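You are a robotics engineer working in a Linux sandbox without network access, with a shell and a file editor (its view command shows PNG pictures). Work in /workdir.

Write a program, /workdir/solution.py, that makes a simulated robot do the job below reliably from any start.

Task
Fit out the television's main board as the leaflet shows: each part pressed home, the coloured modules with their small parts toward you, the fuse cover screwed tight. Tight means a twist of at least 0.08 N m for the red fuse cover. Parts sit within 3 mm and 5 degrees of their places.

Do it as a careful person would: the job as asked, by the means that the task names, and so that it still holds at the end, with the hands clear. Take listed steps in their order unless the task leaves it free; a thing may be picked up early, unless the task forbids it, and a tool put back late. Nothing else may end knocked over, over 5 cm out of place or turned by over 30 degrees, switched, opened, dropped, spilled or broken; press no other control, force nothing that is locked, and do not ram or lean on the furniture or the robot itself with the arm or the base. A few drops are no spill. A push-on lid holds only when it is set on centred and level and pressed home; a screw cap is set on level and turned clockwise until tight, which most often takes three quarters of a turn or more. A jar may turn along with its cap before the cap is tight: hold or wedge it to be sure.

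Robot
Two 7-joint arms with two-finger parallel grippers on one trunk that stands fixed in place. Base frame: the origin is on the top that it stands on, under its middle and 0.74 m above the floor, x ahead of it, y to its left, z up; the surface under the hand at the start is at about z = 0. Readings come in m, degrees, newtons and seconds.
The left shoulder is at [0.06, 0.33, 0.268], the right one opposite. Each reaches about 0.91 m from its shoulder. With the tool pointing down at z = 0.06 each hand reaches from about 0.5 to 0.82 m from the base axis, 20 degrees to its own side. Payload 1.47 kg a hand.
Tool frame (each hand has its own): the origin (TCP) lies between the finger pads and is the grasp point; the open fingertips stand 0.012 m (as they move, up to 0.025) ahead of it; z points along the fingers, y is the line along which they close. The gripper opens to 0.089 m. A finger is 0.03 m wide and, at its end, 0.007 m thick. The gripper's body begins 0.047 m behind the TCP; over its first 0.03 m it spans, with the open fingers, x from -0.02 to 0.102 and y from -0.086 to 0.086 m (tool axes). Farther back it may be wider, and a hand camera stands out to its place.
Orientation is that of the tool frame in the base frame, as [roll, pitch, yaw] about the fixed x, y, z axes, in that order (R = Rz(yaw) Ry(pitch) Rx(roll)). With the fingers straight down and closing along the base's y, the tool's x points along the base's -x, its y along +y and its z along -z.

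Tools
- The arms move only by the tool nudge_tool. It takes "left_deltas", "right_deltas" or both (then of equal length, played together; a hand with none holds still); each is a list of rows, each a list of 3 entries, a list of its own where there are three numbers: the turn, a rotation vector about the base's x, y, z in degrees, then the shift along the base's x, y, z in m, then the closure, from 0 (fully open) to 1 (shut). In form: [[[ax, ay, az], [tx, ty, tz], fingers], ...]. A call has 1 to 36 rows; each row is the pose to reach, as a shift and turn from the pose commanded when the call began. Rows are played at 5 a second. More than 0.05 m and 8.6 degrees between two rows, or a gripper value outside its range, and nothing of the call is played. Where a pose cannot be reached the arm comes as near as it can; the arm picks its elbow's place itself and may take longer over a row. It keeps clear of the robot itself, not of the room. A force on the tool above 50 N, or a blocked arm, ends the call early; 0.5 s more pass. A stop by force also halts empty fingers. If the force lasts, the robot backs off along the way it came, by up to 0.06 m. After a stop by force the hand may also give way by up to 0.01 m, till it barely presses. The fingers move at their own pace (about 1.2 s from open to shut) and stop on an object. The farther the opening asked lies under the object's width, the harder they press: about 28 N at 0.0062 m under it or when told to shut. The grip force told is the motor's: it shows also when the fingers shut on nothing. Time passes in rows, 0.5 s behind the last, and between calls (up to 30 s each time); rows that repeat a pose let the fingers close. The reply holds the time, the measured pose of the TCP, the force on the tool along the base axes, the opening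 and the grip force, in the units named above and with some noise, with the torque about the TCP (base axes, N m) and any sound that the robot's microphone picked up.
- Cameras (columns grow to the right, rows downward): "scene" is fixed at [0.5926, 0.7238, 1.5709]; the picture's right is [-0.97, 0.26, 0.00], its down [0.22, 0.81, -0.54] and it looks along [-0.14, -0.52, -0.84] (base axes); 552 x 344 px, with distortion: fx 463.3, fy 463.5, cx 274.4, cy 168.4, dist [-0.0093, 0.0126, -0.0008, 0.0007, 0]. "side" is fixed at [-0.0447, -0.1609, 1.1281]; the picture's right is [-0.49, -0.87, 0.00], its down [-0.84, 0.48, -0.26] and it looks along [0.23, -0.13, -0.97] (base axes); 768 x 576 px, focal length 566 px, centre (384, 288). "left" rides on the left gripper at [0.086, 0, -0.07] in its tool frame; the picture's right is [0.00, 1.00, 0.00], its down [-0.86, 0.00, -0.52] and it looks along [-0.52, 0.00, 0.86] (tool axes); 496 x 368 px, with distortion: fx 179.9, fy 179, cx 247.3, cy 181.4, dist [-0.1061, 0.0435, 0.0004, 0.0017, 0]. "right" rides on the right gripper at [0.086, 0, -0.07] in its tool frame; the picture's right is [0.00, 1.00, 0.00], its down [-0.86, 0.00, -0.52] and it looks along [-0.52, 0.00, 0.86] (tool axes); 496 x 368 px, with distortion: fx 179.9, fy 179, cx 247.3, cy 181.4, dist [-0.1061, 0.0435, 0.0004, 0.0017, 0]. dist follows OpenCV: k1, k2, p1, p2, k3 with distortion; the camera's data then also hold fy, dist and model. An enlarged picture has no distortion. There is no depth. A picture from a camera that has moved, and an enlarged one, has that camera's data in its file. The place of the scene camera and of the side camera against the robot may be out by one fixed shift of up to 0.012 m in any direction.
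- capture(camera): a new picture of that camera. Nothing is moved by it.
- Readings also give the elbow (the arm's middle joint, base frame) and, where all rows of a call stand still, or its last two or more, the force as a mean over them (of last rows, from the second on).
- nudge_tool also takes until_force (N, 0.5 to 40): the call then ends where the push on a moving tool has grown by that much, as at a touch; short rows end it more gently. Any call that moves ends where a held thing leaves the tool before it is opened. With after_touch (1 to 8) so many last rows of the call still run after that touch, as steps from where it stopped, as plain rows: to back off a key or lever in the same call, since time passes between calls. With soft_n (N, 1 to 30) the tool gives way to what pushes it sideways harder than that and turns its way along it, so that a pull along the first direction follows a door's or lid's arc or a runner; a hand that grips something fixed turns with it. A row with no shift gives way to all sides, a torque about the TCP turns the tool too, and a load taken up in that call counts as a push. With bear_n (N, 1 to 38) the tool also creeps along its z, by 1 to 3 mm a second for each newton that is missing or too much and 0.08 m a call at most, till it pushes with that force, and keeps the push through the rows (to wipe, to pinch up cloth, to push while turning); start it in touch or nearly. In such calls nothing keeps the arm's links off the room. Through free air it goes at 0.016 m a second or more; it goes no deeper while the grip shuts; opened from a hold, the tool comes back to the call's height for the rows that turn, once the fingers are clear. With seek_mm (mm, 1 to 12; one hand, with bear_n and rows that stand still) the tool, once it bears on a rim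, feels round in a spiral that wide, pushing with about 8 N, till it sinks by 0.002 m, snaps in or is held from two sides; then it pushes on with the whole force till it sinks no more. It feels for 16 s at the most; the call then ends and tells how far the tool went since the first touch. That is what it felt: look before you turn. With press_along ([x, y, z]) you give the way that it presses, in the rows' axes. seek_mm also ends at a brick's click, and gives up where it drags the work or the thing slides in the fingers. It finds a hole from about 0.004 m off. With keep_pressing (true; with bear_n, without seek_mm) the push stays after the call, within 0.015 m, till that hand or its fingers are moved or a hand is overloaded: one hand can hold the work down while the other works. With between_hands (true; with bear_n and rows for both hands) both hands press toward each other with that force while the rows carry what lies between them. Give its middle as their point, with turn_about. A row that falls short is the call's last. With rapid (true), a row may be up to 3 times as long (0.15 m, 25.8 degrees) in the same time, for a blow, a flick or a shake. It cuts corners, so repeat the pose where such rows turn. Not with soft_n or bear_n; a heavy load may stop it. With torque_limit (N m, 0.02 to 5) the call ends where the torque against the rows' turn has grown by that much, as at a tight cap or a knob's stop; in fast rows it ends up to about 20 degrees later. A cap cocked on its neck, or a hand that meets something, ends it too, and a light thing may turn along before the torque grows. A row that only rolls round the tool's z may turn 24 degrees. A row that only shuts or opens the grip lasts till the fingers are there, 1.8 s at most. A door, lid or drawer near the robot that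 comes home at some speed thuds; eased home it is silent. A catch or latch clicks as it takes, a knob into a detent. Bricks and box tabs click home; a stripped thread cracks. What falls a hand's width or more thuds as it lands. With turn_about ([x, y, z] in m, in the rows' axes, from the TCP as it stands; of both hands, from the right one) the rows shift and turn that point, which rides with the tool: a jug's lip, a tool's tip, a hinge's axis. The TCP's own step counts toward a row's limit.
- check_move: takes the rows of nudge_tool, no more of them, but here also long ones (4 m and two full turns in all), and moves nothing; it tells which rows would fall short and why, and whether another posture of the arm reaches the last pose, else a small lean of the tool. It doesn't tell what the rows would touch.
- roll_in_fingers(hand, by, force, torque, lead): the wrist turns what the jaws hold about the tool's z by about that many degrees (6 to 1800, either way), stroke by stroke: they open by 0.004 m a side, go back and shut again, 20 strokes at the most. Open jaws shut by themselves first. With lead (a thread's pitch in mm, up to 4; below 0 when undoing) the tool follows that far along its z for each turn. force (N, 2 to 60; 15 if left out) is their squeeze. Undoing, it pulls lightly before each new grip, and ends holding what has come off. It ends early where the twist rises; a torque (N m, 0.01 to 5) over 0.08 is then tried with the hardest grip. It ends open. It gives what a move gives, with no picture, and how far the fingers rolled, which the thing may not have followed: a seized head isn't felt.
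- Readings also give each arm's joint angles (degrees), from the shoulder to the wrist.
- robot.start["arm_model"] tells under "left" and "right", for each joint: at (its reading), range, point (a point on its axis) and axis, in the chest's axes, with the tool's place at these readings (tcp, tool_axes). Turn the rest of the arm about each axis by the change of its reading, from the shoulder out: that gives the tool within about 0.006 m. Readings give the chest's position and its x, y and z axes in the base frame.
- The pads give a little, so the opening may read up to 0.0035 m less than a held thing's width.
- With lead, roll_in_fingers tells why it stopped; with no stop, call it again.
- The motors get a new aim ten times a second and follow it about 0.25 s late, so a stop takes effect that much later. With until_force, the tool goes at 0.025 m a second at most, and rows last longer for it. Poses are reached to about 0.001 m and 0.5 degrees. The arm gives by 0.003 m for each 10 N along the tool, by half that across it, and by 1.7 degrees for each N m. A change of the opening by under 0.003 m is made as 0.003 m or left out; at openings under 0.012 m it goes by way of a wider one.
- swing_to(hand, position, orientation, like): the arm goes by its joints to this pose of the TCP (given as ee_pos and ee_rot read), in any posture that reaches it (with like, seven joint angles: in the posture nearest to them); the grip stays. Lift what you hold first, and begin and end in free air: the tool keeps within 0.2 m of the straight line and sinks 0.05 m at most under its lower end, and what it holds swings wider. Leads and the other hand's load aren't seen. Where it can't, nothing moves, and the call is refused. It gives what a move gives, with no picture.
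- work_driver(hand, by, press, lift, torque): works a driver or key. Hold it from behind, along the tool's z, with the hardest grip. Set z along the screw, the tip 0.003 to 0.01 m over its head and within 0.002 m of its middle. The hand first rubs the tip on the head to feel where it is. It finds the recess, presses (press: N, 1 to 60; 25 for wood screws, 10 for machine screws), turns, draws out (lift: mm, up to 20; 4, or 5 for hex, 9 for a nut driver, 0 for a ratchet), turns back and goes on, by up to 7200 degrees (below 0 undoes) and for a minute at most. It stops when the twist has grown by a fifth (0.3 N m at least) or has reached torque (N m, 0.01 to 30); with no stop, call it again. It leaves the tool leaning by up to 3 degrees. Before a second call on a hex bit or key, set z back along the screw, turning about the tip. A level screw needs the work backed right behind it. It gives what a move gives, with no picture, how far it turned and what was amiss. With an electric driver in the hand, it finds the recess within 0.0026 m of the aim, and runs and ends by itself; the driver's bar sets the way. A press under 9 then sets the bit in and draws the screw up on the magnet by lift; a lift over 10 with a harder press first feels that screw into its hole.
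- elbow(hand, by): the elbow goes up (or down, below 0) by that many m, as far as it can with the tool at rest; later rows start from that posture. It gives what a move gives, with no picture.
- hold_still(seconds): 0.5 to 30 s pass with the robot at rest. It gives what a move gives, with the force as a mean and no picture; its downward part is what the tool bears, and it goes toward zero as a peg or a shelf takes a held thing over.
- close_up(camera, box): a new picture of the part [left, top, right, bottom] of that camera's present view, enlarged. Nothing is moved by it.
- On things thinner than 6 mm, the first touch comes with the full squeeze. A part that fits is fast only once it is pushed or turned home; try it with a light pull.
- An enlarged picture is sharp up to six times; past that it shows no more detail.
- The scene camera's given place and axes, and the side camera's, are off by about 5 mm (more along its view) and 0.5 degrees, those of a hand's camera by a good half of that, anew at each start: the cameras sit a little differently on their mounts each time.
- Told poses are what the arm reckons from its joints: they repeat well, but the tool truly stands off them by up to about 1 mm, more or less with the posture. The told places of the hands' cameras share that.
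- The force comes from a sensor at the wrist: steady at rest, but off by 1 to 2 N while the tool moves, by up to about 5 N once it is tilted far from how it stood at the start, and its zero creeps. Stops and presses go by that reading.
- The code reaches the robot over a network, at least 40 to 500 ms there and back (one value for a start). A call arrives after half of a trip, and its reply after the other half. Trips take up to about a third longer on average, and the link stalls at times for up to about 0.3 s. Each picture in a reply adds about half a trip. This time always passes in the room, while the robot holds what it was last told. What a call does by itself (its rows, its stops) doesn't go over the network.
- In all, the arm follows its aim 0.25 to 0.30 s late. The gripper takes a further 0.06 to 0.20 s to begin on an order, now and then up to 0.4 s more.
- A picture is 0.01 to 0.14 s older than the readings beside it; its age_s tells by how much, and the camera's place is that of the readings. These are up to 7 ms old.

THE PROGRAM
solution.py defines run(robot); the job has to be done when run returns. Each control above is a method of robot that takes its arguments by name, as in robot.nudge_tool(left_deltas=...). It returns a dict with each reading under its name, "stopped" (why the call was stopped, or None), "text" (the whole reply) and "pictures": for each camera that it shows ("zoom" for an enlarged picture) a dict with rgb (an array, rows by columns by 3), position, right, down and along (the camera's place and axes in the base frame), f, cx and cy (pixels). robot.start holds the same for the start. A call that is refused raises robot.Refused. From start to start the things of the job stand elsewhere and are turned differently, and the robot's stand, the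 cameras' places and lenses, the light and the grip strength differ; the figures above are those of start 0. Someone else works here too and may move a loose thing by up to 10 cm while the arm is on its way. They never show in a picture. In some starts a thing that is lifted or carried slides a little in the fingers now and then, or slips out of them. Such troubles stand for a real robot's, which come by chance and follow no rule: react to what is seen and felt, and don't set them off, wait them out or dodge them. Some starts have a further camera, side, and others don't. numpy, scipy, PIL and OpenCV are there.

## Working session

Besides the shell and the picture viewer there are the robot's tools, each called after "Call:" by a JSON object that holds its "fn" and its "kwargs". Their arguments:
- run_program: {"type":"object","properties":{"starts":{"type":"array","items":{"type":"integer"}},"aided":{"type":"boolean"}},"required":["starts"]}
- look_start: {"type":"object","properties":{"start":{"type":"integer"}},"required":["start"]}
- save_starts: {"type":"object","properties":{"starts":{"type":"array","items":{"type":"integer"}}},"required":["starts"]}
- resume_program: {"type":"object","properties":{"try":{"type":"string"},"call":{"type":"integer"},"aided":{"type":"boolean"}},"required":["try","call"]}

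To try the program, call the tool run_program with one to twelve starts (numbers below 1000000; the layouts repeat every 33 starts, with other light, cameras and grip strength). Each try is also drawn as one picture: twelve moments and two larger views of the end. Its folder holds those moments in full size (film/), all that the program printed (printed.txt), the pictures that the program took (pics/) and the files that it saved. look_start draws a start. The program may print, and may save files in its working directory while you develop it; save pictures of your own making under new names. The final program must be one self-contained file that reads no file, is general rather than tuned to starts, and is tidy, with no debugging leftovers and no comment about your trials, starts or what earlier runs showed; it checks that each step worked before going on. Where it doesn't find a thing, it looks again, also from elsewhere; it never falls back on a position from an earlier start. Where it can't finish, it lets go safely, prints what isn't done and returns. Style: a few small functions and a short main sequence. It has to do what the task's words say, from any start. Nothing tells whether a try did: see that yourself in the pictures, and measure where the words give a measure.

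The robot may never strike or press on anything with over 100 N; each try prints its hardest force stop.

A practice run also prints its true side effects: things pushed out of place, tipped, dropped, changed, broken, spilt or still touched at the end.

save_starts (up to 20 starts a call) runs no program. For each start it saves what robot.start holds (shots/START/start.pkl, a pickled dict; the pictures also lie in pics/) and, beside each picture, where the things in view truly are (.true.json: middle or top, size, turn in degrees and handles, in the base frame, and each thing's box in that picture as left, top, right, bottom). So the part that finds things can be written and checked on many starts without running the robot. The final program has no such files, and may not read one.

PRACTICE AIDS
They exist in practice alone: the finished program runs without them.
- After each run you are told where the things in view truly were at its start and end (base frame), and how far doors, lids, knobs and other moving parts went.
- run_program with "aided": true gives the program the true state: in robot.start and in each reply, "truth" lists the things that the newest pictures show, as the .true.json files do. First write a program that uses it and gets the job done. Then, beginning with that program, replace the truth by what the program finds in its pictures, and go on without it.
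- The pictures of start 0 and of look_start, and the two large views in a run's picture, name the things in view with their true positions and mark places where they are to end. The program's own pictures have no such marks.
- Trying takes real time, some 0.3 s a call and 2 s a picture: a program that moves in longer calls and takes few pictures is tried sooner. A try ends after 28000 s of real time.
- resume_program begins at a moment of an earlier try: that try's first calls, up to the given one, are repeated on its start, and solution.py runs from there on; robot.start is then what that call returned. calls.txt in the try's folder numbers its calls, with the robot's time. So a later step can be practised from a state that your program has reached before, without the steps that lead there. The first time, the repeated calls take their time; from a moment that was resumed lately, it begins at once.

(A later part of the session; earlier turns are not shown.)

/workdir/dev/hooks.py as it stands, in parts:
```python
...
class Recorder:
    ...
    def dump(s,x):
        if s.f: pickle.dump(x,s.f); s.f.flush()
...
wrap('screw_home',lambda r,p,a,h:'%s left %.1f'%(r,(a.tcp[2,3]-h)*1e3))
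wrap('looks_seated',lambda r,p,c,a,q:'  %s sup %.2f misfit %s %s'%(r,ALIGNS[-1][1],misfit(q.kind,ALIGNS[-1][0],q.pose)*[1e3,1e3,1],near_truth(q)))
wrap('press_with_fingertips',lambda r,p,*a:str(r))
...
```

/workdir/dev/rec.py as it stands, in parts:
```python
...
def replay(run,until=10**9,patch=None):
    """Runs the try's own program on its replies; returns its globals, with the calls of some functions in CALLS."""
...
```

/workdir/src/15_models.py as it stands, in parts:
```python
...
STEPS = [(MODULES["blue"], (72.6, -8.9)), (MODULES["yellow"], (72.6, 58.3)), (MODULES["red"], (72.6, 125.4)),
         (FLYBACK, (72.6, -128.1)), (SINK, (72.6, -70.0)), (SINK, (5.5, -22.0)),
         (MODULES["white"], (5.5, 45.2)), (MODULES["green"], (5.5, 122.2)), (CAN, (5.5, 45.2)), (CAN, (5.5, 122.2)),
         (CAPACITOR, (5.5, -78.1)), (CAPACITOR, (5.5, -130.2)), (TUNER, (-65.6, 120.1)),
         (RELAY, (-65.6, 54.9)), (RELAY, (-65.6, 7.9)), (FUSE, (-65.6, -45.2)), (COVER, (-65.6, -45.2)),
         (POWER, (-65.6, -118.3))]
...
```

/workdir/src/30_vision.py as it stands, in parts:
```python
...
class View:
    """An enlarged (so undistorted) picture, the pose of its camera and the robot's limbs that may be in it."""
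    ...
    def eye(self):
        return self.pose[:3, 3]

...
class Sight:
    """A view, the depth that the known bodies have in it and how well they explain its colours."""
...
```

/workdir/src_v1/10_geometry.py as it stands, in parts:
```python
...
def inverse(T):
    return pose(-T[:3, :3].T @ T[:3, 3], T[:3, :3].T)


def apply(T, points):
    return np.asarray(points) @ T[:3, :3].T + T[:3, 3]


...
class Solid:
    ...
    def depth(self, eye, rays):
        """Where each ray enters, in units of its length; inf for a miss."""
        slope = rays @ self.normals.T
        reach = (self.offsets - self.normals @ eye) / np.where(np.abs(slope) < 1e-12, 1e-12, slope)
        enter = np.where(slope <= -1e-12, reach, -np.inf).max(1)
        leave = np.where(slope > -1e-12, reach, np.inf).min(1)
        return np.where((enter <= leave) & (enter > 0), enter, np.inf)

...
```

Call:
{"fn": "run_program", "kwargs": {"starts": [0,1,2,3,4,5], "aided": true}}

```text
start 0: the program ran to its end; ended at 2558 s after 1631 calls; force stops 0; side effects: none; picture: runs/017_start0/film.png
truly, at the start (base frame, m): long fuse middle [0.237, -0.675, 0.022], turned -90.0 degrees; copper shield can middle [0.037, -0.096, 0.027], turned 6.0 degrees; copper shield can middle [0.466, -0.112, 0.027], turned -21.0 degrees; red plug-in module middle [0.297, -0.008, 0.032], turned -90.0 degrees; yellow plug-in module middle [0.237, 0.078, 0.032], turned -90.0 degrees; blue plug-in module middle [0.357, 0.078, 0.032], turned -90.0 degrees; green plug-in module middle [0.357, -0.008, 0.032], turned -90.0 degrees; white plug-in module middle [0.297, 0.078, 0.032], turned -90.0 degrees; tuner module middle [0.44, 0.119, 0.009], turned 94.0 degrees; orange relay middle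 [0.094, -0.433, 0.009], turned 73.0 degrees; orange relay middle [0.556, -0.543, 0.009], turned 178.0 degrees; flyback transformer middle [0.528, -0.655, 0.016], turned -70.0 degrees; power transformer middle [0.116, -0.67, 0.018], turned -19.0 degrees; smoothing capacitor middle [0.325, -0.511, 0.012], turned -81.0 degrees; smoothing capacitor middle [0.464, -0.471, 0.012], turned 134.0 degrees; heat sink middle [0.456, -0.244, 0.009], turned 50.0 degrees
truly, at the end (base frame, m): copper shield can middle [0.315, -0.168, 0.055], turned 90.0 degrees; copper shield can middle [0.315, -0.245, 0.055], turned -90.0 degrees; red plug-in module middle [0.382, -0.164, 0.054], turned -90.0 degrees; yellow plug-in module middle [0.382, -0.232, 0.054], turned -90.0 degrees; blue plug-in module middle [0.382, -0.299, 0.054], turned -90.0 degrees; green plug-in module middle [0.315, -0.167, 0.054], turned -90.0 degrees; white plug-in module middle [0.315, -0.245, 0.054], turned -90.0 degrees; tuner module middle [0.244, -0.17, 0.053], turned 90.0 degrees; orange relay middle [0.094, -0.433, 0.009], turned 73.0 degrees; orange relay middle [0.244, -0.235, 0.047], turned 90.0 degrees; flyback transformer middle [0.382, -0.418, 0.059], turned 90.0 degrees; power transformer middle [0.116, -0.67, 0.018], turned -19.0 degrees; smoothing capacitor middle [0.315, -0.368, 0.049], turned 121.0 degrees; smoothing capacitor middle [0.315, -0.42, 0.049], turned 59.0 degrees; heat sink middle [0.315, -0.312, 0.045], turned -90.0 degrees; heat sink middle [0.382, -0.36, 0.045], turned 90.0 degrees
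Stopped: there is no relay where one seemed to be. Not fitted: relay, fuse, fuse cover, power transformer.

start 1: the program ran to its end; ended at 3499 s after 1841 calls; force stops 0; side effects: none; picture: runs/017_start1/film.png
truly, at the start (base frame, m): long fuse middle [0.287, -0.525, 0.022], turned -90.0 degrees; copper shield can middle [0.508, -0.008, 0.027], turned -175.0 degrees; copper shield can middle [0.422, 0.305, 0.027], turned 103.0 degrees; red plug-in module middle [0.347, 0.142, 0.032], turned -90.0 degrees; yellow plug-in module middle [0.287, 0.228, 0.032], turned -90.0 degrees; blue plug-in module middle [0.407, 0.228, 0.032], turned -90.0 degrees; green plug-in module middle [0.407, 0.142, 0.032], turned -90.0 degrees; white plug-in module middle [0.347, 0.228, 0.032], turned -90.0 degrees; tuner module middle [0.521, 0.165, 0.009], turned 40.0 degrees; orange relay middle [0.229, -0.278, 0.009], turned 101.0 degrees; orange relay middle [0.52, -0.463, 0.009], turned -133.0 degrees; flyback transformer middle [0.525, -0.389, 0.016], turned -82.0 degrees; power transformer middle [0.678, -0.437, 0.018], turned 46.0 degrees; smoothing capacitor middle [0.294, -0.601, 0.012], turned -118.0 degrees; smoothing capacitor middle [0.535, -0.221, 0.012], turned 78.0 degrees; heat sink middle [0.207, -0.333, 0.009], turned 10.0 degrees
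truly, at the end (base frame, m): copper shield can middle [0.365, -0.095, 0.055], turned -90.0 degrees; copper shield can middle [0.365, -0.018, 0.055], turned 90.0 degrees; red plug-in module middle [0.432, -0.015, 0.054], turned -90.0 degrees; yellow plug-in module middle [0.432, -0.082, 0.054], turned -90.0 degrees; blue plug-in module middle [0.432, -0.149, 0.054], turned -90.0 degrees; green plug-in module middle [0.365, -0.018, 0.054], turned -90.0 degrees; white plug-in module middle [0.366, -0.094, 0.054], turned -90.0 degrees; tuner module middle [0.293, -0.02, 0.053], turned 90.0 degrees; orange relay middle [0.294, -0.085, 0.047], turned -90.0 degrees; orange relay middle [0.294, -0.132, 0.047], turned 90.0 degrees; flyback transformer middle [0.432, -0.268, 0.059], turned 90.0 degrees; power transformer middle [0.294, -0.258, 0.052], turned -91.0 degrees; smoothing capacitor middle [0.365, -0.27, 0.049], turned 61.0 degrees; smoothing capacitor middle [0.365, -0.218, 0.049], turned 29.0 degrees; heat sink middle [0.365, -0.162, 0.045], turned -90.0 degrees; heat sink middle [0.432, -0.21, 0.045], turned -91.0 degrees

start 2: the program ran to its end; ended at 1414 s after 793 calls; force stops 0; side effects: none; picture: runs/017_start2/film.png
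truly, at the start (base frame, m): long fuse middle [0.287, -0.325, 0.022], turned -90.0 degrees; copper shield can middle [0.5, 0.511, 0.027], turned 97.0 degrees; copper shield can middle [0.131, 0.475, 0.027], turned -122.0 degrees; red plug-in module middle [0.347, 0.342, 0.032], turned -90.0 degrees; yellow plug-in module middle [0.287, 0.428, 0.032], turned -90.0 degrees; blue plug-in module middle [0.407, 0.428, 0.032], turned -90.0 degrees; green plug-in module middle [0.407, 0.342, 0.032], turned -90.0 degrees; white plug-in module middle [0.347, 0.428, 0.032], turned -90.0 degrees; tuner module middle [0.406, 0.272, 0.012], turned -86.0 degrees; orange relay middle [0.131, -0.213, 0.009], turned 38.0 degrees; orange relay middle [0.666, -0.209, 0.009], turned 136.0 degrees; flyback transformer middle [0.353, -0.177, 0.022], turned -105.0 degrees; power transformer middle [0.399, -0.428, 0.018], turned -68.0 degrees; smoothing capacitor middle [0.505, -0.127, 0.012], turned 19.0 degrees; smoothing capacitor middle [0.422, -0.245, 0.013], turned 131.0 degrees; heat sink middle [0.483, -0.049, 0.009], turned 165.0 degrees
truly, at the end (base frame, m): long fuse middle [0.287, -0.325, 0.022], turned -90.0 degrees; copper shield can middle [0.5, 0.511, 0.027], turned 97.0 degrees; copper shield can middle [0.131, 0.475, 0.027], turned -122.0 degrees; red plug-in module middle [0.432, 0.185, 0.054], turned -90.0 degrees; yellow plug-in module middle [0.432, 0.117, 0.054], turned -90.0 degrees; blue plug-in module middle [0.432, 0.051, 0.054], turned -90.0 degrees; green plug-in module middle [0.407, 0.342, 0.032], turned -90.0 degrees; white plug-in module middle [0.347, 0.428, 0.032], turned -90.0 degrees; tuner module middle [0.406, 0.272, 0.012], turned -86.0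 degrees; orange relay middle [0.131, -0.213, 0.009], turned 38.0 degrees; orange relay middle [0.666, -0.209, 0.009], turned 136.0 degrees; flyback transformer middle [0.432, -0.068, 0.059], turned -91.0 degrees; power transformer middle [0.399, -0.428, 0.018], turned -68.0 degrees; smoothing capacitor middle [0.505, -0.127, 0.012], turned 19.0 degrees; smoothing capacitor middle [0.422, -0.245, 0.013], turned 131.0 degrees; heat sink middle [0.432, -0.01, 0.045], turned 90.0 degrees
Stopped: there is no white module where one seemed to be. Not fitted: white module, green module, shield can, shield can, capacitor, capacitor, tuner, relay, relay, fuse, fuse cover, power transformer.

start 3: the program ran to its end; ended at 2028 s after 1187 calls; force stops 0; side effects: none; picture: runs/017_start3/film.png
truly, at the start (base frame, m): copper shield can middle [0.583, 0.071, 0.027], turned -144.0 degrees; copper shield can middle [0.161, -0.051, 0.027], turned -34.0 degrees; red plug-in module middle [0.347, -0.058, 0.032], turned -90.0 degrees; yellow plug-in module middle [0.287, 0.028, 0.032], turned -90.0 degrees; blue plug-in module middle [0.407, 0.028, 0.032], turned -90.0 degrees; green plug-in module middle [0.407, -0.058, 0.032], turned -90.0 degrees; white plug-in module middle [0.347, 0.028, 0.032], turned -90.0 degrees; tuner module middle [0.106, 0.078, 0.009], turned -54.0 degrees; orange relay middle [0.211, -0.707, 0.009], turned -177.0 degrees; orange relay middle [0.166, -0.399, 0.009], turned 40.0 degrees; flyback transformer middle [0.597, -0.681, 0.016], turned -125.0 degrees; power transformer middle [0.456, -0.628, 0.018], turned -149.0 degrees; smoothing capacitor middle [0.458, -0.79, 0.012], turned 56.0 degrees; smoothing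 capacitor middle [0.364, -0.8, 0.013], turned -116.0 degrees; heat sink middle [0.61, -0.758, 0.009], turned 147.0 degrees; heat sink middle [0.154, -0.569, 0.009], turned -141.0 degrees
truly, at the end (base frame, m): copper shield can middle [0.365, -0.218, 0.055], turned 90.0 degrees; copper shield can middle [0.365, -0.295, 0.055], turned -90.0 degrees; red plug-in module middle [0.432, -0.215, 0.054], turned -90.0 degrees; yellow plug-in module middle [0.432, -0.282, 0.054], turned -91.0 degrees; blue plug-in module middle [0.432, -0.349, 0.054], turned -89.0 degrees; green plug-in module middle [0.365, -0.218, 0.054], turned -90.0 degrees; white plug-in module middle [0.366, -0.295, 0.054], turned -90.0 degrees; tuner module middle [0.294, -0.22, 0.053], turned -90.0 degrees; orange relay middle [0.294, -0.332, 0.047], turned 90.0 degrees; orange relay middle [0.294, -0.284, 0.047], turned -90.0 degrees; flyback transformer middle [0.432, -0.468, 0.059], turned 90.0 degrees; power transformer middle [0.294, -0.458, 0.052], turned -90.0 degrees; smoothing capacitor middle [0.365, -0.47, 0.049], turned 150.0 degrees; smoothing capacitor middle [0.365, -0.418, 0.049], turned -30.0 degrees; heat sink middle [0.365, -0.362, 0.045], turned 90.0 degrees; heat sink middle [0.432, -0.41, 0.045], turned -90.0 degrees

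start 4: the program ran to its end; ended at 3183 s after 1586 calls; force stops 0; side effects: none; picture: runs/017_start4/film.png
truly, at the start (base frame, m): copper shield can middle [0.231, 0.501, 0.027], turned 5.0 degrees; copper shield can middle [0.505, 0.494, 0.027], turned 64.0 degrees; red plug-in module middle [0.297, 0.342, 0.032], turned -90.0 degrees; yellow plug-in module middle [0.237, 0.428, 0.032], turned -90.0 degrees; blue plug-in module middle [0.357, 0.428, 0.032], turned -90.0 degrees; green plug-in module middle [0.357, 0.342, 0.032], turned -90.0 degrees; white plug-in module middle [0.297, 0.428, 0.032], turned -90.0 degrees; tuner module middle [0.454, 0.175, 0.009], turned 89.0 degrees; orange relay middle [0.073, 0.07, 0.009], turned -74.0 degrees; orange relay middle [0.498, -0.247, 0.009], turned 165.0 degrees; flyback transformer middle [0.427, -0.241, 0.016], turned -27.0 degrees; power transformer middle [0.133, -0.112, 0.018], turned 89.0 degrees; smoothing capacitor middle [0.559, -0.205, 0.012], turned 116.0 degrees; smoothing capacitor middle [0.195, -0.158, 0.012], turned -93.0 degrees; heat sink middle [0.457, -0.027, 0.009], turned 147.0 degrees; heat sink middle [0.453, -0.341, 0.009], turned -21.0 degrees
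truly, at the end (base frame, m): copper shield can middle [0.315, 0.105, 0.055], turned -90.0 degrees; copper shield can middle [0.315, 0.182, 0.055], turned 90.0 degrees; red plug-in module middle [0.382, 0.185, 0.054], turned -90.0 degrees; yellow plug-in module middle [0.382, 0.118, 0.054], turned -89.0 degrees; blue plug-in module middle [0.382, 0.051, 0.054], turned -90.0 degrees; green plug-in module middle [0.315, 0.182, 0.054], turned -90.0 degrees; white plug-in module middle [0.315, 0.106, 0.054], turned -90.0 degrees; tuner module middle [0.244, 0.18, 0.053], turned -90.0 degrees; orange relay middle [0.243, 0.068, 0.047], turned -90.0 degrees; orange relay middle [0.244, 0.115, 0.047], turned -90.0 degrees; flyback transformer middle [0.382, -0.068, 0.059], turned -90.0 degrees; power transformer middle [0.244, -0.058, 0.052], turned -90.0 degrees; smoothing capacitor middle [0.315, -0.07, 0.049], turned 11.0 degrees; smoothing capacitor middle [0.315, -0.018, 0.049], turned 149.0 degrees; heat sink middle [0.382, -0.01, 0.045], turned -90.0 degrees; heat sink middle [0.315, 0.038, 0.045], turned 89.0 degrees

start 5: the program ran to its end; ended at 1874 s after 1182 calls; force stops 0; side effects: none; picture: runs/017_start5/film.png
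truly, at the start (base frame, m): long fuse middle [0.287, -0.475, 0.022], turned -90.0 degrees; copper shield can middle [0.188, 0.281, 0.027], turned -161.0 degrees; copper shield can middle [0.481, 0.196, 0.027], turned 1.0 degrees; red plug-in module middle [0.347, 0.192, 0.032], turned -90.0 degrees; yellow plug-in module middle [0.287, 0.278, 0.032], turned -90.0 degrees; blue plug-in module middle [0.407, 0.278, 0.032], turned -90.0 degrees; green plug-in module middle [0.407, 0.192, 0.032], turned -90.0 degrees; white plug-in module middle [0.347, 0.278, 0.032], turned -90.0 degrees; tuner module middle [0.212, -0.07, 0.009], turned 152.0 degrees; orange relay middle [0.434, -0.411, 0.009], turned 15.0 degrees; orange relay middle [0.188, -0.542, 0.009], turned 151.0 degrees; flyback transformer middle [0.607, -0.417, 0.016], turned 110.0 degrees; power transformer middle [0.523, -0.312, 0.018], turned 167.0 degrees; smoothing capacitor middle [0.493, -0.456, 0.012], turned -51.0 degrees; smoothing capacitor middle [0.216, -0.195, 0.012], turned -99.0 degrees; heat sink middle [0.422, -0.537, 0.009], turned -61.0 degrees
truly, at the end (base frame, m): long fuse middle [0.287, -0.475, 0.022], turned -90.0 degrees; copper shield can middle [0.365, 0.032, 0.055], turned -90.0 degrees; copper shield can middle [0.365, -0.045, 0.055], turned -90.0 degrees; red plug-in module middle [0.433, 0.036, 0.055], turned -91.0 degrees; yellow plug-in module middle [0.432, -0.032, 0.054], turned -91.0 degrees; blue plug-in module middle [0.432, -0.099, 0.054], turned -90.0 degrees; green plug-in module middle [0.366, 0.032, 0.054], turned -90.0 degrees; white plug-in module middle [0.365, -0.045, 0.054], turned -91.0 degrees; tuner module middle [0.212, -0.07, 0.009], turned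 152.0 degrees; orange relay middle [0.434, -0.411, 0.009], turned 15.0 degrees; orange relay middle [0.188, -0.542, 0.009], turned 151.0 degrees; flyback transformer middle [0.432, -0.218, 0.059], turned -91.0 degrees; power transformer middle [0.523, -0.312, 0.018], turned 167.0 degrees; smoothing capacitor middle [0.365, -0.168, 0.049], turned -31.0 degrees; smoothing capacitor middle [0.113, 0.276, 0.012], turned -37.0 degrees; heat sink middle [0.432, -0.16, 0.045], turned 90.0 degrees
Stopped: the left hand met something: None. Not fitted: capacitor, tuner, relay, relay, fuse, fuse cover, power transformer.
```

```bash
cd /workdir; for d in runs/017*; do echo "== $d $(tail -1 $d/log.txt)"; grep -E "SETBACK|REFUSED|Traceback|Error|   \. " $d/log.txt | cut -c1-150 | awk '{k=$0; sub(/^ *[0-9]+ +[0-9]+ /,"",k); if(k!=p) print; p=k}' | head -24; done
```

```text
== runs/017_start0 1631  2558 END wall 1954 cpu 284
 295   450 SETBACK there is no heat sink where one seemed to be
 834  1321 SETBACK there is no relay where one seemed to be
1211  1922 SETBACK the relay can't be got at
1256  1986 SETBACK there is no relay where one seemed to be
1507  2376    REFUSED swing_to it found no way there; nothing moved
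1507  2376 SETBACK swing_to was refused: it found no way there; nothing moved
1509  2377    REFUSED swing_to it found no way there; nothing moved
1509  2377 SETBACK swing_to was refused: it found no way there; nothing moved
1515  2382    REFUSED swing_to it found no way there; nothing moved
1515  2382 SETBACK swing_to was refused: it found no way there; nothing moved
1517  2383    REFUSED swing_to it found no way there; nothing moved
1517  2383 SETBACK swing_to was refused: it found no way there; nothing moved
1521  2386    REFUSED swing_to it found no way there; nothing moved
1521  2386 SETBACK swing_to was refused: it found no way there; nothing moved
1527  2391    REFUSED swing_to it found no way there; nothing moved
1527  2391 SETBACK swing_to was refused: it found no way there; nothing moved
1527  2391 SETBACK the right arm can't get there: swing_to was refused: it found no way there; nothing moved
1552  2420 SETBACK there is no relay where one seemed to be
== runs/017_start1 1841  3499 END wall 2659 cpu 311
 377   688    REFUSED swing_to it found no way there; nothing moved
 377   688 SETBACK swing_to was refused: it found no way there; nothing moved
 379   691    REFUSED swing_to it found no way there; nothing moved
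 379   691 SETBACK swing_to was refused: it found no way there; nothing moved
 385   698    REFUSED swing_to it found no way there; nothing moved
 385   698 SETBACK swing_to was refused: it found no way there; nothing moved
 387   700    REFUSED swing_to it found no way there; nothing moved
 387   700 SETBACK swing_to was refused: it found no way there; nothing moved
 391   705    REFUSED swing_to it found no way there; nothing moved
 391   705 SETBACK swing_to was refused: it found no way there; nothing moved
 397   711    REFUSED swing_to it found no way there; nothing moved
 397   711 SETBACK swing_to was refused: it found no way there; nothing moved
 397   711 SETBACK the left arm can't get there: swing_to was refused: it found no way there; nothing moved
 490   870 SETBACK there is no white module where one seemed to be
1739  3309    . roll_in_fingers the twist at the wrist rose to the torque asked for []
== runs/017_start2  793  1414 END wall 1054 cpu 162
 408   740 SETBACK there is no white module where one seemed to be
 710  1269    REFUSED swing_to it found no way there; nothing moved
 710  1269 SETBACK swing_to was refused: it found no way there; nothing moved
 712  1271    REFUSED swing_to it found no way there; nothing moved
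 712  1271 SETBACK swing_to was refused: it found no way there; nothing moved
 716  1275    REFUSED swing_to it found no way there; nothing moved
 716  1275 SETBACK swing_to was refused: it found no way there; nothing moved
 718  1276    REFUSED swing_to it found no way there; nothing moved
 718  1276 SETBACK swing_to was refused: it found no way there; nothing moved
 722  1280    REFUSED swing_to it found no way there; nothing moved
 722  1280 SETBACK swing_to was refused: it found no way there; nothing moved
 726  1284    REFUSED swing_to it found no way there; nothing moved
 726  1284 SETBACK swing_to was refused: it found no way there; nothing moved
 726  1284 SETBACK the right arm can't get there: swing_to was refused: it found no way there; nothing moved
 743  1322    REFUSED swing_to it found no way there; nothing moved
 743  1322 SETBACK swing_to was refused: it found no way there; nothing moved
 765  1361 SETBACK there is no white module where one seemed to be
== runs/017_start3 1187  2028 END wall 1551 cpu 111
 583   937    . nudge_tool stopped in row 2 (left hand): it sank and bears again, or is held from two  []
 837  1373    REFUSED swing_to it found no way there; nothing moved
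 837  1373 SETBACK swing_to was refused: it found no way there; nothing moved
1102  1810    REFUSED swing_to it found no way there; nothing moved
1102  1810 SETBACK swing_to was refused: it found no way there; nothing moved
1118  1913    . roll_in_fingers the twist at the wrist rose to the torque asked for []
== runs/017_start4 1586  3182 END wall 2339 cpu 218
 206   383 SETBACK the right hand met something: stopped in row 5 (right hand): the force on the tool changed by as much as was asked; the commanded p
 348   660 SETBACK there is no heat sink where one seemed to be
 526  1043    REFUSED swing_to it found no way there; nothing moved
 526  1043 SETBACK swing_to was refused: it found no way there; nothing moved
 530  1048    REFUSED swing_to it found no way there; nothing moved
 530  1048 SETBACK swing_to was refused: it found no way there; nothing moved
 535  1053    REFUSED swing_to it found no way there; nothing moved
 535  1053 SETBACK swing_to was refused: it found no way there; nothing moved
 537  1055    REFUSED swing_to it found no way there; nothing moved
 537  1055 SETBACK swing_to was refused: it found no way there; nothing moved
 541  1060    REFUSED swing_to it found no way there; nothing moved
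 541  1060 SETBACK swing_to was refused: it found no way there; nothing moved
 580  1128 SETBACK there is no heat sink where one seemed to be
 620  1210    . swing_to stopped (right hand): the held thing left the tool; the commanded pose is n ['heard: thud']
 620  1210 SETBACK the heat sink slipped out of the fingers
 662  1290    REFUSED swing_to it found no way there; nothing moved
 662  1290 SETBACK swing_to was refused: it found no way there; nothing moved
1042  2035    . nudge_tool stopped in row 3 (right hand): the held thing left the tool; the commanded  []
1042  2035 SETBACK the capacitor slipped out of the fingers
1508  3035    . roll_in_fingers the twist at the wrist rose to the torque asked for []
== runs/017_start5 1182  1874 END wall 1450 cpu 172
 193   290 SETBACK the left hand met something: stopped in row 1 (left hand): the force on the tool changed by as much as was asked; the commanded pos
 235   356    . swing_to stopped (right hand): the held thing left the tool; the commanded pose is n ['heard: thud']
 235   356 SETBACK the flyback transformer slipped out of the fingers
 332   516 SETBACK the flyback transformer isn't where it was
 394   620    REFUSED swing_to it found no way there; nothing moved
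 394   620 SETBACK swing_to was refused: it found no way there; nothing moved
 784  1249    . swing_to stopped (left hand): the held thing left the tool; the commanded pose is no ['heard: thud, thud']
 784  1249 SETBACK the capacitor slipped out of the fingers
 875  1399    REFUSED swing_to it found no way there; nothing moved
 875  1399 SETBACK swing_to was refused: it found no way there; nothing moved
 892  1423 SETBACK the left hand met something: None
 916  1467    . swing_to stopped (left hand): the arm was blocked; the commanded pose is now the mea []
 916  1467 SETBACK the left arm didn't arrive: stopped (left hand): the arm was blocked; the commanded pose is now the measured one
 944  1512 SETBACK the left hand met something: None
1110  1762    REFUSED swing_to it found no way there; nothing moved
1110  1762 SETBACK swing_to was refused: it found no way there; nothing moved
1112  1767    REFUSED swing_to it found no way there; nothing moved
1112  1767 SETBACK swing_to was refused: it found no way there; nothing moved
1118  1772    REFUSED swing_to it found no way there; nothing moved
1118  1772 SETBACK swing_to was refused: it found no way there; nothing moved
1120  1773    REFUSED swing_to it found no way there; nothing moved
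1120  1773 SETBACK swing_to was refused: it found no way there; nothing moved
1124  1776    REFUSED swing_to it found no way there; nothing moved
1124  1776 SETBACK swing_to was refused: it found no way there; nothing moved
```

```bash
cd /workdir && sed -n '/STEP 14/,$p' runs/017_start0/log.txt | grep -v -E "REFUSED|was refused" | cut -c1-230 | head -60; grep -n "survey" runs/017_start0/log.txt | head -3 | cut -c1-600
```

```text
1061  1698 ==== STEP 14 relay
1080  1720 survey(5s) missing [] fuse [ 239 -675   20]; power  [ 115 -668   18]; fuse c [ 614 -541   12]; relay [ 319 -203   47]
1086  1727 pinpoint   relay [ 322.5 -237.8   48. ] z[ 52 -85   8] y[  0   9 100] sup 0.13 gain [742. 615.]
1086  1727 pinpoint   relay [ 320.3 -168.8   62. ] z[62 49 61] y[-35  87 -34] sup 0.16 gain [1142.  535.] tumbled
1086  1727 SETBACK there is no relay where one seemed to be
1158  1840 survey(22s) missing [] fuse [ 238 -675   21]; power  [ 114 -669   16]; fuse c [ 613 -541   14]; relay [ 316 -272   49]
1164  1848 pinpoint   relay [ 319.1 -264.4   39.2] z[-9  8 99] y[-99   8 -10] sup 0.37 gain [945. 881.]
1164  1848 pinpoint   relay [ 320.2 -267.6   42.4] z[27 46 85] y[-42 -73  53] sup 0.17 gain [1247. 1162.] tumbled
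1164  1848 SETBACK there is no relay where one seemed to be
1205  1913 survey(10s) missing [] fuse [ 239 -675   20]; power  [ 114 -670   15]; fuse c [ 613 -540   13]; relay [ 334 -257   52]
1211  1922 pinpoint   relay [ 314.4 -258.9   46.6] z[   7   -5 -100] y[-100   -3   -7] sup 0.61 gain [0. 0.]
1211  1922 pinpoint   relay [ 313.5 -259.5   46.8] z[  -2   -6 -100] y[-100   -3    2] sup 0.75 gain [-50.  21.]
1211  1922 inspect relay moved [-20.9  -2.5  -4.8] T[copper [ -1.5 -14.5  -8.2] -90.0 0 [0.028, 0.083]] T[white  [ -1.5 -14.5  -7.2] -90.0 0 [0.029, 0.078]]
1211  1922 first_move(2s) NONE
1211  1922 SETBACK the relay can't be got at
1250  1981 survey(10s) missing [] fuse [ 239 -675   20]; power  [ 115 -669   17]; fuse c [ 613 -541   13]; relay [ 325 -238   47]
1256  1986 pinpoint   relay [ 329.1 -254.6   52.8] z[  1 -16  99] y[ 8 98 16] sup 0.22 gain [2574. 1641.]
1256  1986 pinpoint   relay [ 342.  -248.7   71.1] z[-52 -13  84] y[39 84 37] sup 0.20 gain [2991. 2350.] tumbled
1256  1986 SETBACK there is no relay where one seemed to be
1293  2039 survey(9s) missing [] fuse [ 238 -675   21]; power  [ 114 -669   17]; fuse c [ 614 -541   12]; relay [ 245 -202   47]
1303  2056 pinpoint   relay [ 253.7 -189.    47.2] z[-29  10 -95] y[-95   6  29] sup 0.30 gain [822. 690.]
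1303  2056 pinpoint   relay [ 248.8 -181.1   54.8] z[-82  19 -53] y[-11 -98 -18] sup 0.27 gain [1449.  819.] tumbled
1303  2056 SETBACK there is no relay where one seemed to be
1323  2076 survey(4s) missing [] fuse [ 238 -675   21]; power  [ 115 -669   17]; fuse c [ 613 -540   14]; relay [ 317 -311   43]
1329  2082 pinpoint   relay [ 319.  -310.3   37.4] z[-35   5 -94] y[-36 -93   9] sup 0.20 gain [2118. 1010.]
1329  2082 pinpoint   relay [ 317.2 -312.6   41.6] z[-73  -6 -68] y[   2 -100    7] sup 0.16 gain [2180. 1052.] tumbled
1329  2082 SETBACK there is no relay where one seemed to be
1465  2311 survey(42s) missing ['relay'] fuse [ 239 -675   21]; power  [ 114 -669   16]; fuse c [ 614 -540   13]
1475  2326 pinpoint   relay [ 242.7 -283.6   19.1] z[ 96 -21 -17] y[-19 -97  13] sup 0.35 gain [-655.  383.]
1475  2326 pinpoint   relay [ 245.4 -281.    11.7] z[ 8 58 81] y[ 19 -81  56] sup 0.31 gain [-247.  101.] tumbled
1475  2326 SETBACK there is no relay where one seemed to be
1491  2343 survey(2s) missing [] fuse [ 239 -675   20]; power  [ 114 -669   15]; relay [ 102 -431   15]; fuse c [ 613 -541   13]
1499  2361 pinpoint   relay [  94.2 -432.3   10. ] z[ 96 -30   0] y[30 96 -2] sup 0.47 gain [7563. 2279.]
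1499  2361 pinpoint   relay [ 100.7 -434.4    3.7] z[ -1   0 100] y[-96  29  -1] sup 0.35 gain [5780. 1601.] tumbled
1505  2371 pinpoint   relay [  94.8 -432.3   10.2] z[ 95 -30   1] y[-30 -95   0] sup 0.40 gain [14610.  4303.]
1505  2371 pinpoint   relay [  94.8 -432.3   10.2] z[ 95 -30   1] y[30 95  0] sup 0.40 gain [14655.  4303.] tumbled
1505  2371 inspect(3s) relay moved [-7.6 -1.6 -4.6] T[orange [0.8 0.7 1.2] 73.0 90 [0.0, 0.018]]
1505  2371 first_move right stopovers 1 cost 4.5 lean 29/60 w 22.0 open 36/36 tool [-29.7   0.   31.2] to [ 119.6 -509.3    0. ]
1540  2400 survey(2s) missing [] fuse [ 238 -675   21]; power  [ 115 -668   18]; relay [ 102 -431   15]; fuse c [ 613 -540   14]
1546  2410 pinpoint   relay [  94.4 -431.8   10. ] z[ 96 -29   0] y[-29 -96   2] sup 0.49 gain [7949. 2340.]
1546  2410 pinpoint   relay [ 100.  -434.4    4.4] z[  1   8 100] y[ 95 -30   1] sup 0.35 gain [5987. 1618.] tumbled
1552  2420 pinpoint   relay [  94.9 -431.9   10.4] z[ 96 -28   0] y[28 96  1] sup 0.32 gain [14685.  4357.]
1552  2420 pinpoint   relay [  94.9 -431.9   10.4] z[ 96 -28   0] y[-28 -96  -1] sup 0.32 gain [14677.  4357.] tumbled
1552  2420 SETBACK there is no relay where one seemed to be
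1624  2550 survey(23s) missing [] fuse [ 239 -675   21]; power  [ 115 -668   18]; fuse c [ 613 -540   14]; relay [ 314 -268   46]
1630  2555 pinpoint   relay [ 313.4 -271.8   51.4] z[10  6 99] y[ 99  10 -10] sup 0.31 gain [1245. 1517.]
1630  2555 pinpoint   relay [ 314.6 -266.6   57.3] z[ 18 -67  72] y[-26 -74 -62] sup 0.29 gain [1421. 1092.] tumbled
1630  2555 SETBACK there is no relay where one seemed to be
1631  2558 END wall 1954 cpu 284
5:  61    90 survey(8s) missing ['tuner'] green  [357  -8  31]; red mo [299 -10  31]; blue m [359  78  31]; yellow [238  78  33]; white  [298  78  31]; fuse [ 238 -675   20]; shield [ 467 -111   29]; shield [ 38 -95  31]; capaci [ 324 -510   12]; capaci [ 463 -469   11]; power  [ 114 -669   16]; heat s [ 455 -360   11]; relay [ 103 -431   15]; relay [ 555 -533   16]; fuse c [ 614 -540   13]; heat s [449 117  10]; flybac [ 528 -652   16]
76: 312   467 survey(4s) missing [] green  [358  -9  31]; white  [298  78  30]; fuse [ 239 -675   19]; shield [ 467 -111   28]; shield [ 38 -95  31]; capaci [ 324 -509   15]; heat s [ 456 -242   12]; capaci [ 463 -469   12]; power  [ 115 -669   17]; tuner [441 120  11]; relay [ 557 -543    6]; relay [ 103 -431   15]; fuse c [ 614 -540   13]
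218: 972  1552 survey(41s) missing ['relay'] fuse [ 239 -675   21]; power  [ 116 -668   18]; relay [ 556 -541   10]; fuse c [ 614 -540   13]
```

```bash
cd /workdir && sed -n '/STEP 6/,$p' runs/017_start2/log.txt | grep -v -E "REFUSED|was refused" | cut -c1-200 | head -24; cat dev/t17.py
```

```text
 400   726 ==== STEP 6 white module
 408   740 pinpoint   white module [347.1 429.   31.6] z[  0   1 100] y[  1 100  -1] sup 0.37 gain [9572. 3293.]
 408   740 pinpoint   white module [347.1 429.   31.6] z[  0   1 100] y[  1 100  -1] sup 0.37 gain [9578. 3293.] tumbled
 408   740 SETBACK there is no white module where one seemed to be
 424   760 survey(4s) missing [] green  [407 343  33]; fuse [ 289 -324   21]; white  [405 273   8]; power  [ 399 -428   20]; shield [130 476  28]; capaci [ 505 -126   12]; shield [499 512  25]; capaci
 430   776 pinpoint   white module [404.3 271.6   4.7] z[ 11 -99  -5] y[-99 -11  -7] sup 0.24 gain [12011.  3946.]
 430   776 pinpoint   white module [404.8 279.1  12.3] z[  9 -97 -24] y[-100   -9    1] sup 0.28 gain [13594.  4312.] tumbled
 430   776 SETBACK there is no white module where one seemed to be
 458   824 survey(10s) missing [] green  [408 342  31]; fuse [ 288 -324   22]; tuner [406 273  12]; power  [ 399 -428   19]; shield [130 476  27]; capaci [ 506 -126   13]; shield [500 512  26]; capaci
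 464   836 pinpoint   white module [328.8 169.2  36.1] z[  4 -98 -19] y[ 23 -18  96] sup 0.18 gain [-1377.  2277.]
 464   836 pinpoint   white module [331.3 165.2  11.7] z[ 55   8 -83] y[20 95 23] sup 0.22 gain [122. 604.] tumbled
 464   836 SETBACK there is no white module where one seemed to be
 486   872 survey(6s) missing [] green  [409 342  31]; fuse [ 289 -324   22]; tuner [405 273  12]; shield [130 476  27]; power  [ 399 -428   19]; capaci [ 506 -126   13]; shield [499 511  29]; capaci 
 492   882 pinpoint   white module [349.6 159.2  40.8] z[  -1   10 -100] y[-98  21   3] sup 0.19 gain [-1845.  1351.]
 492   882 pinpoint   white module [350.5 150.6  15.8] z[-45 -74 -50] y[-74   0  67] sup 0.18 gain [-285.  543.] tumbled
 492   882 SETBACK there is no white module where one seemed to be
 526   937 survey(10s) missing [] green  [409 342  31]; fuse [ 289 -324   20]; tuner [406 273  11]; shield [130 476  28]; power  [ 399 -428   18]; capaci [ 505 -126   12]; shield [500 512  26]; capaci
 532   945 pinpoint   white module [406.8 270.4   2.4] z[-93 -15  32] y[ 10 -98 -17] sup 0.64 gain [-570.  490.]
 532   945 SETBACK there is no white module where one seemed to be
 600  1073 survey(23s) missing [] green  [408 342  33]; fuse [ 288 -324   22]; tuner [406 273  11]; power  [ 399 -428   19]; shield [132 475  31]; capaci [ 506 -126   12]; shield [500 512  26]; capaci
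 606  1084 pinpoint   white module [ 774.8 -103.5    2. ] z[-100    1    0] y[  -1 -100    1] sup 0.31 gain [4086. 3699.]
 606  1084 pinpoint   white module [774.7 -98.8   1.8] z[-100    0    2] y[   0 -100   -5] sup 0.30 gain [4062. 3690.] tumbled
 606  1084 SETBACK there is no white module where one seemed to be
 637  1135 survey(10s) missing [] green  [410 342  30]; fuse [ 289 -324   22]; tuner [405 273  12]; power  [ 399 -428   20]; shield [129 476  26]; capaci [ 505 -126   13]; shield [499 512  28]; capaci
from core import *
from rec import *
def zooms(run,a,b,size=330):
    R=records(run); out=[]
    for k,(nm,kw,r) in enumerate(R):
        if nm=='close_up' and a<=k<=b:
            im=unslim(r)['pictures']['zoom']['rgb'][...,::-1]; f=size/max(im.shape); im=cv2.resize(im,None,fx=f,fy=f,interpolation=cv2.INTER_AREA); cv2.putText(im,'%s %d'%(run[4:],k),(3,14),0,.45,(0,255,255),1); out.append(im)
    return out
if __name__=='__main__':
    ims=[]; size=330
    for a in sys.argv[1:]:
        if a.isdigit(): size=int(a); continue
        run,lo,hi=a.split(':'); ims+=zooms(run,int(lo),int(hi),size)
    mont(ims,min(len(ims),2000//size)); print(len(ims))
```

```bash
cd /workdir && export OMP_NUM_THREADS=1 && python3 dev/t17.py 017_start2:401:408 017_start0:1492:1505 017_start1:483:490 && cat dev/harvest.py
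```

```text
9
"""Collect the close sights of recorded runs: dev/sights/<run>.pkl holds (what, kind name, pose, views)."""
from core import *
from rec import *
import os
os.makedirs('dev/sights',exist_ok=True)
def slimview(v): return dict(rgb=cv2.imencode('.png',v.rgb.astype(np.uint8))[1],pose=v.pose,f=v.f,centre=v.centre,wood=v.wood)
def one(run):
    got=[]
    def patch(G):
        last={}
        f=G['sight_of']
        def g(*a,**k): s=f(*a,**k); last['s']=s; return s
        G['sight_of']=g
        def pack(s): return dict(slimview(s.view),depth=s.depth.astype(np.float32),colour=s.colour.astype(np.uint8))
        p=G['pinpoint']
        def q(kind,guesses,sights,*a,**k):
            r=p(kind,guesses,sights,*a,**k)
            if not a and not k: got.append(('free',kind.name,r[0],r[1],[pack(s) for s in sights],G['NOW'][0]))
            return r
        G['pinpoint']=q
        c=G['check_hold']
        def h(cell,arm):
            exp=arm.tcp@inverse(arm.grasp.tool); r=c(cell,arm); got.append(('held',arm.part.kind.name,arm.part.pose,r,[pack(last['s'])],G['NOW'][0],exp,arm.tcp)); return r
        G['check_hold']=h
    replay(run,patch=patch); pickle.dump(got,open(f'dev/sights/{run}.pkl','wb')); print(run,len(got),flush=True)
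def unpack(d):
    v=View(dict(rgb=cv2.imdecode(d['rgb'],1),position=d['pose'][:3,3],right=d['pose'][:3,0],down=d['pose'][:3,1],along=d['pose'][:3,2],f=d['f'],cx=d['centre'][0],cy=d['centre'][1]),np.eye(4),d['wood'],[])
    s=Sight(v,[]); s.depth,s.colour=d['depth'].astype(float),d['colour'].astype(int); v.sight=s; return s
def load(name,what=None,runs='*'):
    return [(f[11:-4],*g) for f in sorted(glob.glob(f'dev/sights/{runs}.pkl')) for g in pickle.load(open(f,'rb')) if g[1].startswith(name) and what in (None,g[0])]
if __name__=='__main__':
    from multiprocessing import Pool
    Pool(2).map(one,[r[5:] for a in sys.argv[1:] for r in sorted(glob.glob(f'runs/{a}*'))],1)
```

View /workdir/dev/m.png

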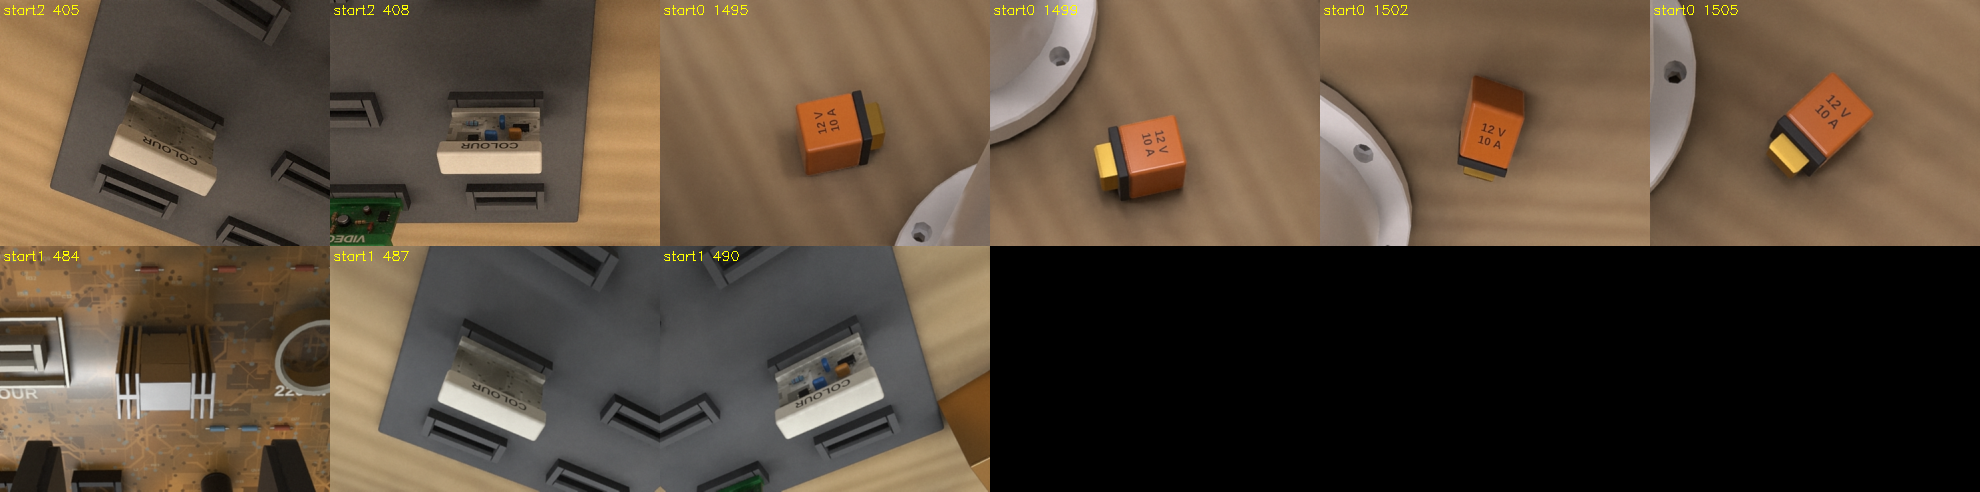

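```bash
cd /workdir && export OMP_NUM_THREADS=1 OPENBLAS_NUM_THREADS=1 && mkdir -p dev/old && mv dev/sights dev/old/ && cat > dev/harvest.py <<'EOF'
"""Collect the close sights of recorded runs: dev/sights/<run>.pkl holds dicts."""
from core import *
from rec import *
import os
os.makedirs('dev/sights',exist_ok=True)
def slimview(v): return dict(rgb=cv2.imencode('.png',v.rgb.astype(np.uint8))[1],pose=v.pose,f=v.f,centre=v.centre,wood=v.wood)
def one(run):
    got=[]
    def patch(G):
        last={}
        f=G['sight_of']
        def g(*a,**k): s=f(*a,**k); last['s']=s; last.setdefault('all',[]).append(s); return s
        G['sight_of']=g
        def pack(s): return dict(slimview(s.view),depth=s.depth.astype(np.float32),colour=s.colour.astype(np.uint8))
        def add(what,kind,T,sights,**k): got.append(dict(what=what,run=run,kind=kind.name,pose=T,sights=[pack(s) for s in sights],call=G['NOW'][0],truth=G['TRUTH'].get('last'),**k))
        p=G['pinpoint']
        def q(kind,guesses,sights,*a,**k):
            r=p(kind,guesses,sights,*a,**k)
            if not a and not k: add('free',kind,r[0],sights,support=r[1],guess=guesses[0])
            return r
        G['pinpoint']=q
        c=G['check_hold']
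        def h(cell,arm):
            exp=arm.tcp@inverse(arm.grasp.tool); r=c(cell,arm); add('held',arm.part.kind,arm.part.pose,[last['s']],guess=exp,tcp=arm.tcp); return r
        G['check_hold']=h
        l=G['looks_seated']
        def m(cell,arm,part):
            r=l(cell,arm,part); add('seat',part.kind,part.pose,[last['s']],ok=r); return r
        G['looks_seated']=m
    replay(run,patch=patch); pickle.dump(got,open(f'dev/sights/{run}.pkl','wb')); print(run,len(got),flush=True)
def unpack(d):
    v=View(dict(rgb=cv2.imdecode(d['rgb'],1),position=d['pose'][:3,3],right=d['pose'][:3,0],down=d['pose'][:3,1],along=d['pose'][:3,2],f=d['f'],cx=d['centre'][0],cy=d['centre'][1]),np.eye(4),d['wood'],[])
    s=Sight(v,[]); s.depth,s.colour=d['depth'].astype(float),d['colour'].astype(int); v.sight=s; return s
def load(name='',what=None,runs='*'):
    return [g for f in sorted(glob.glob(f'dev/sights/{runs}.pkl')) for g in pickle.load(open(f,'rb')) if g['kind'].startswith(name) and what in (None,g['what'])]
KINDS={k.name:k for k,_ in STEPS}
KEY={'flyback transformer':'flyback','shield can':'shield can','power transformer':'power','fuse':'long fuse','fuse cover':'cover'}
def truth_of(g):
    key=KEY.get(g['kind'],g['kind'].replace(' module',' plug')); mid=apply(g['pose'],KINDS[g['kind']].middle)
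    ts=[t for t in g['truth'] or [] if key in t['name'] and np.linalg.norm(np.array(t['centre'])-mid)<.015]
    return ts[0] if ts else None
if __name__=='__main__':
    from multiprocessing import Pool
    Pool(2).map(one,[r[5:] for a in sys.argv[1:] for r in sorted(glob.glob(f'runs/{a}*'))],1)
EOF
time python3 dev/harvest.py 017; for d in runs/017*; do tail -1 $d/log.txt; done; tail -2 /tmp/replay.log | cut -c1-200
```

```text
017_start1 100
Stopped: there is no white module where one seemed to be. Not fitted: white module, green module, shield can, shield can, capacitor, capacitor, tuner, relay, relay, fuse, fuse cover, power transformer.
017_start2 35
Still running in the background as job /tmp/bash_jobs.1000/9571a8702135 (pid 5086).
```

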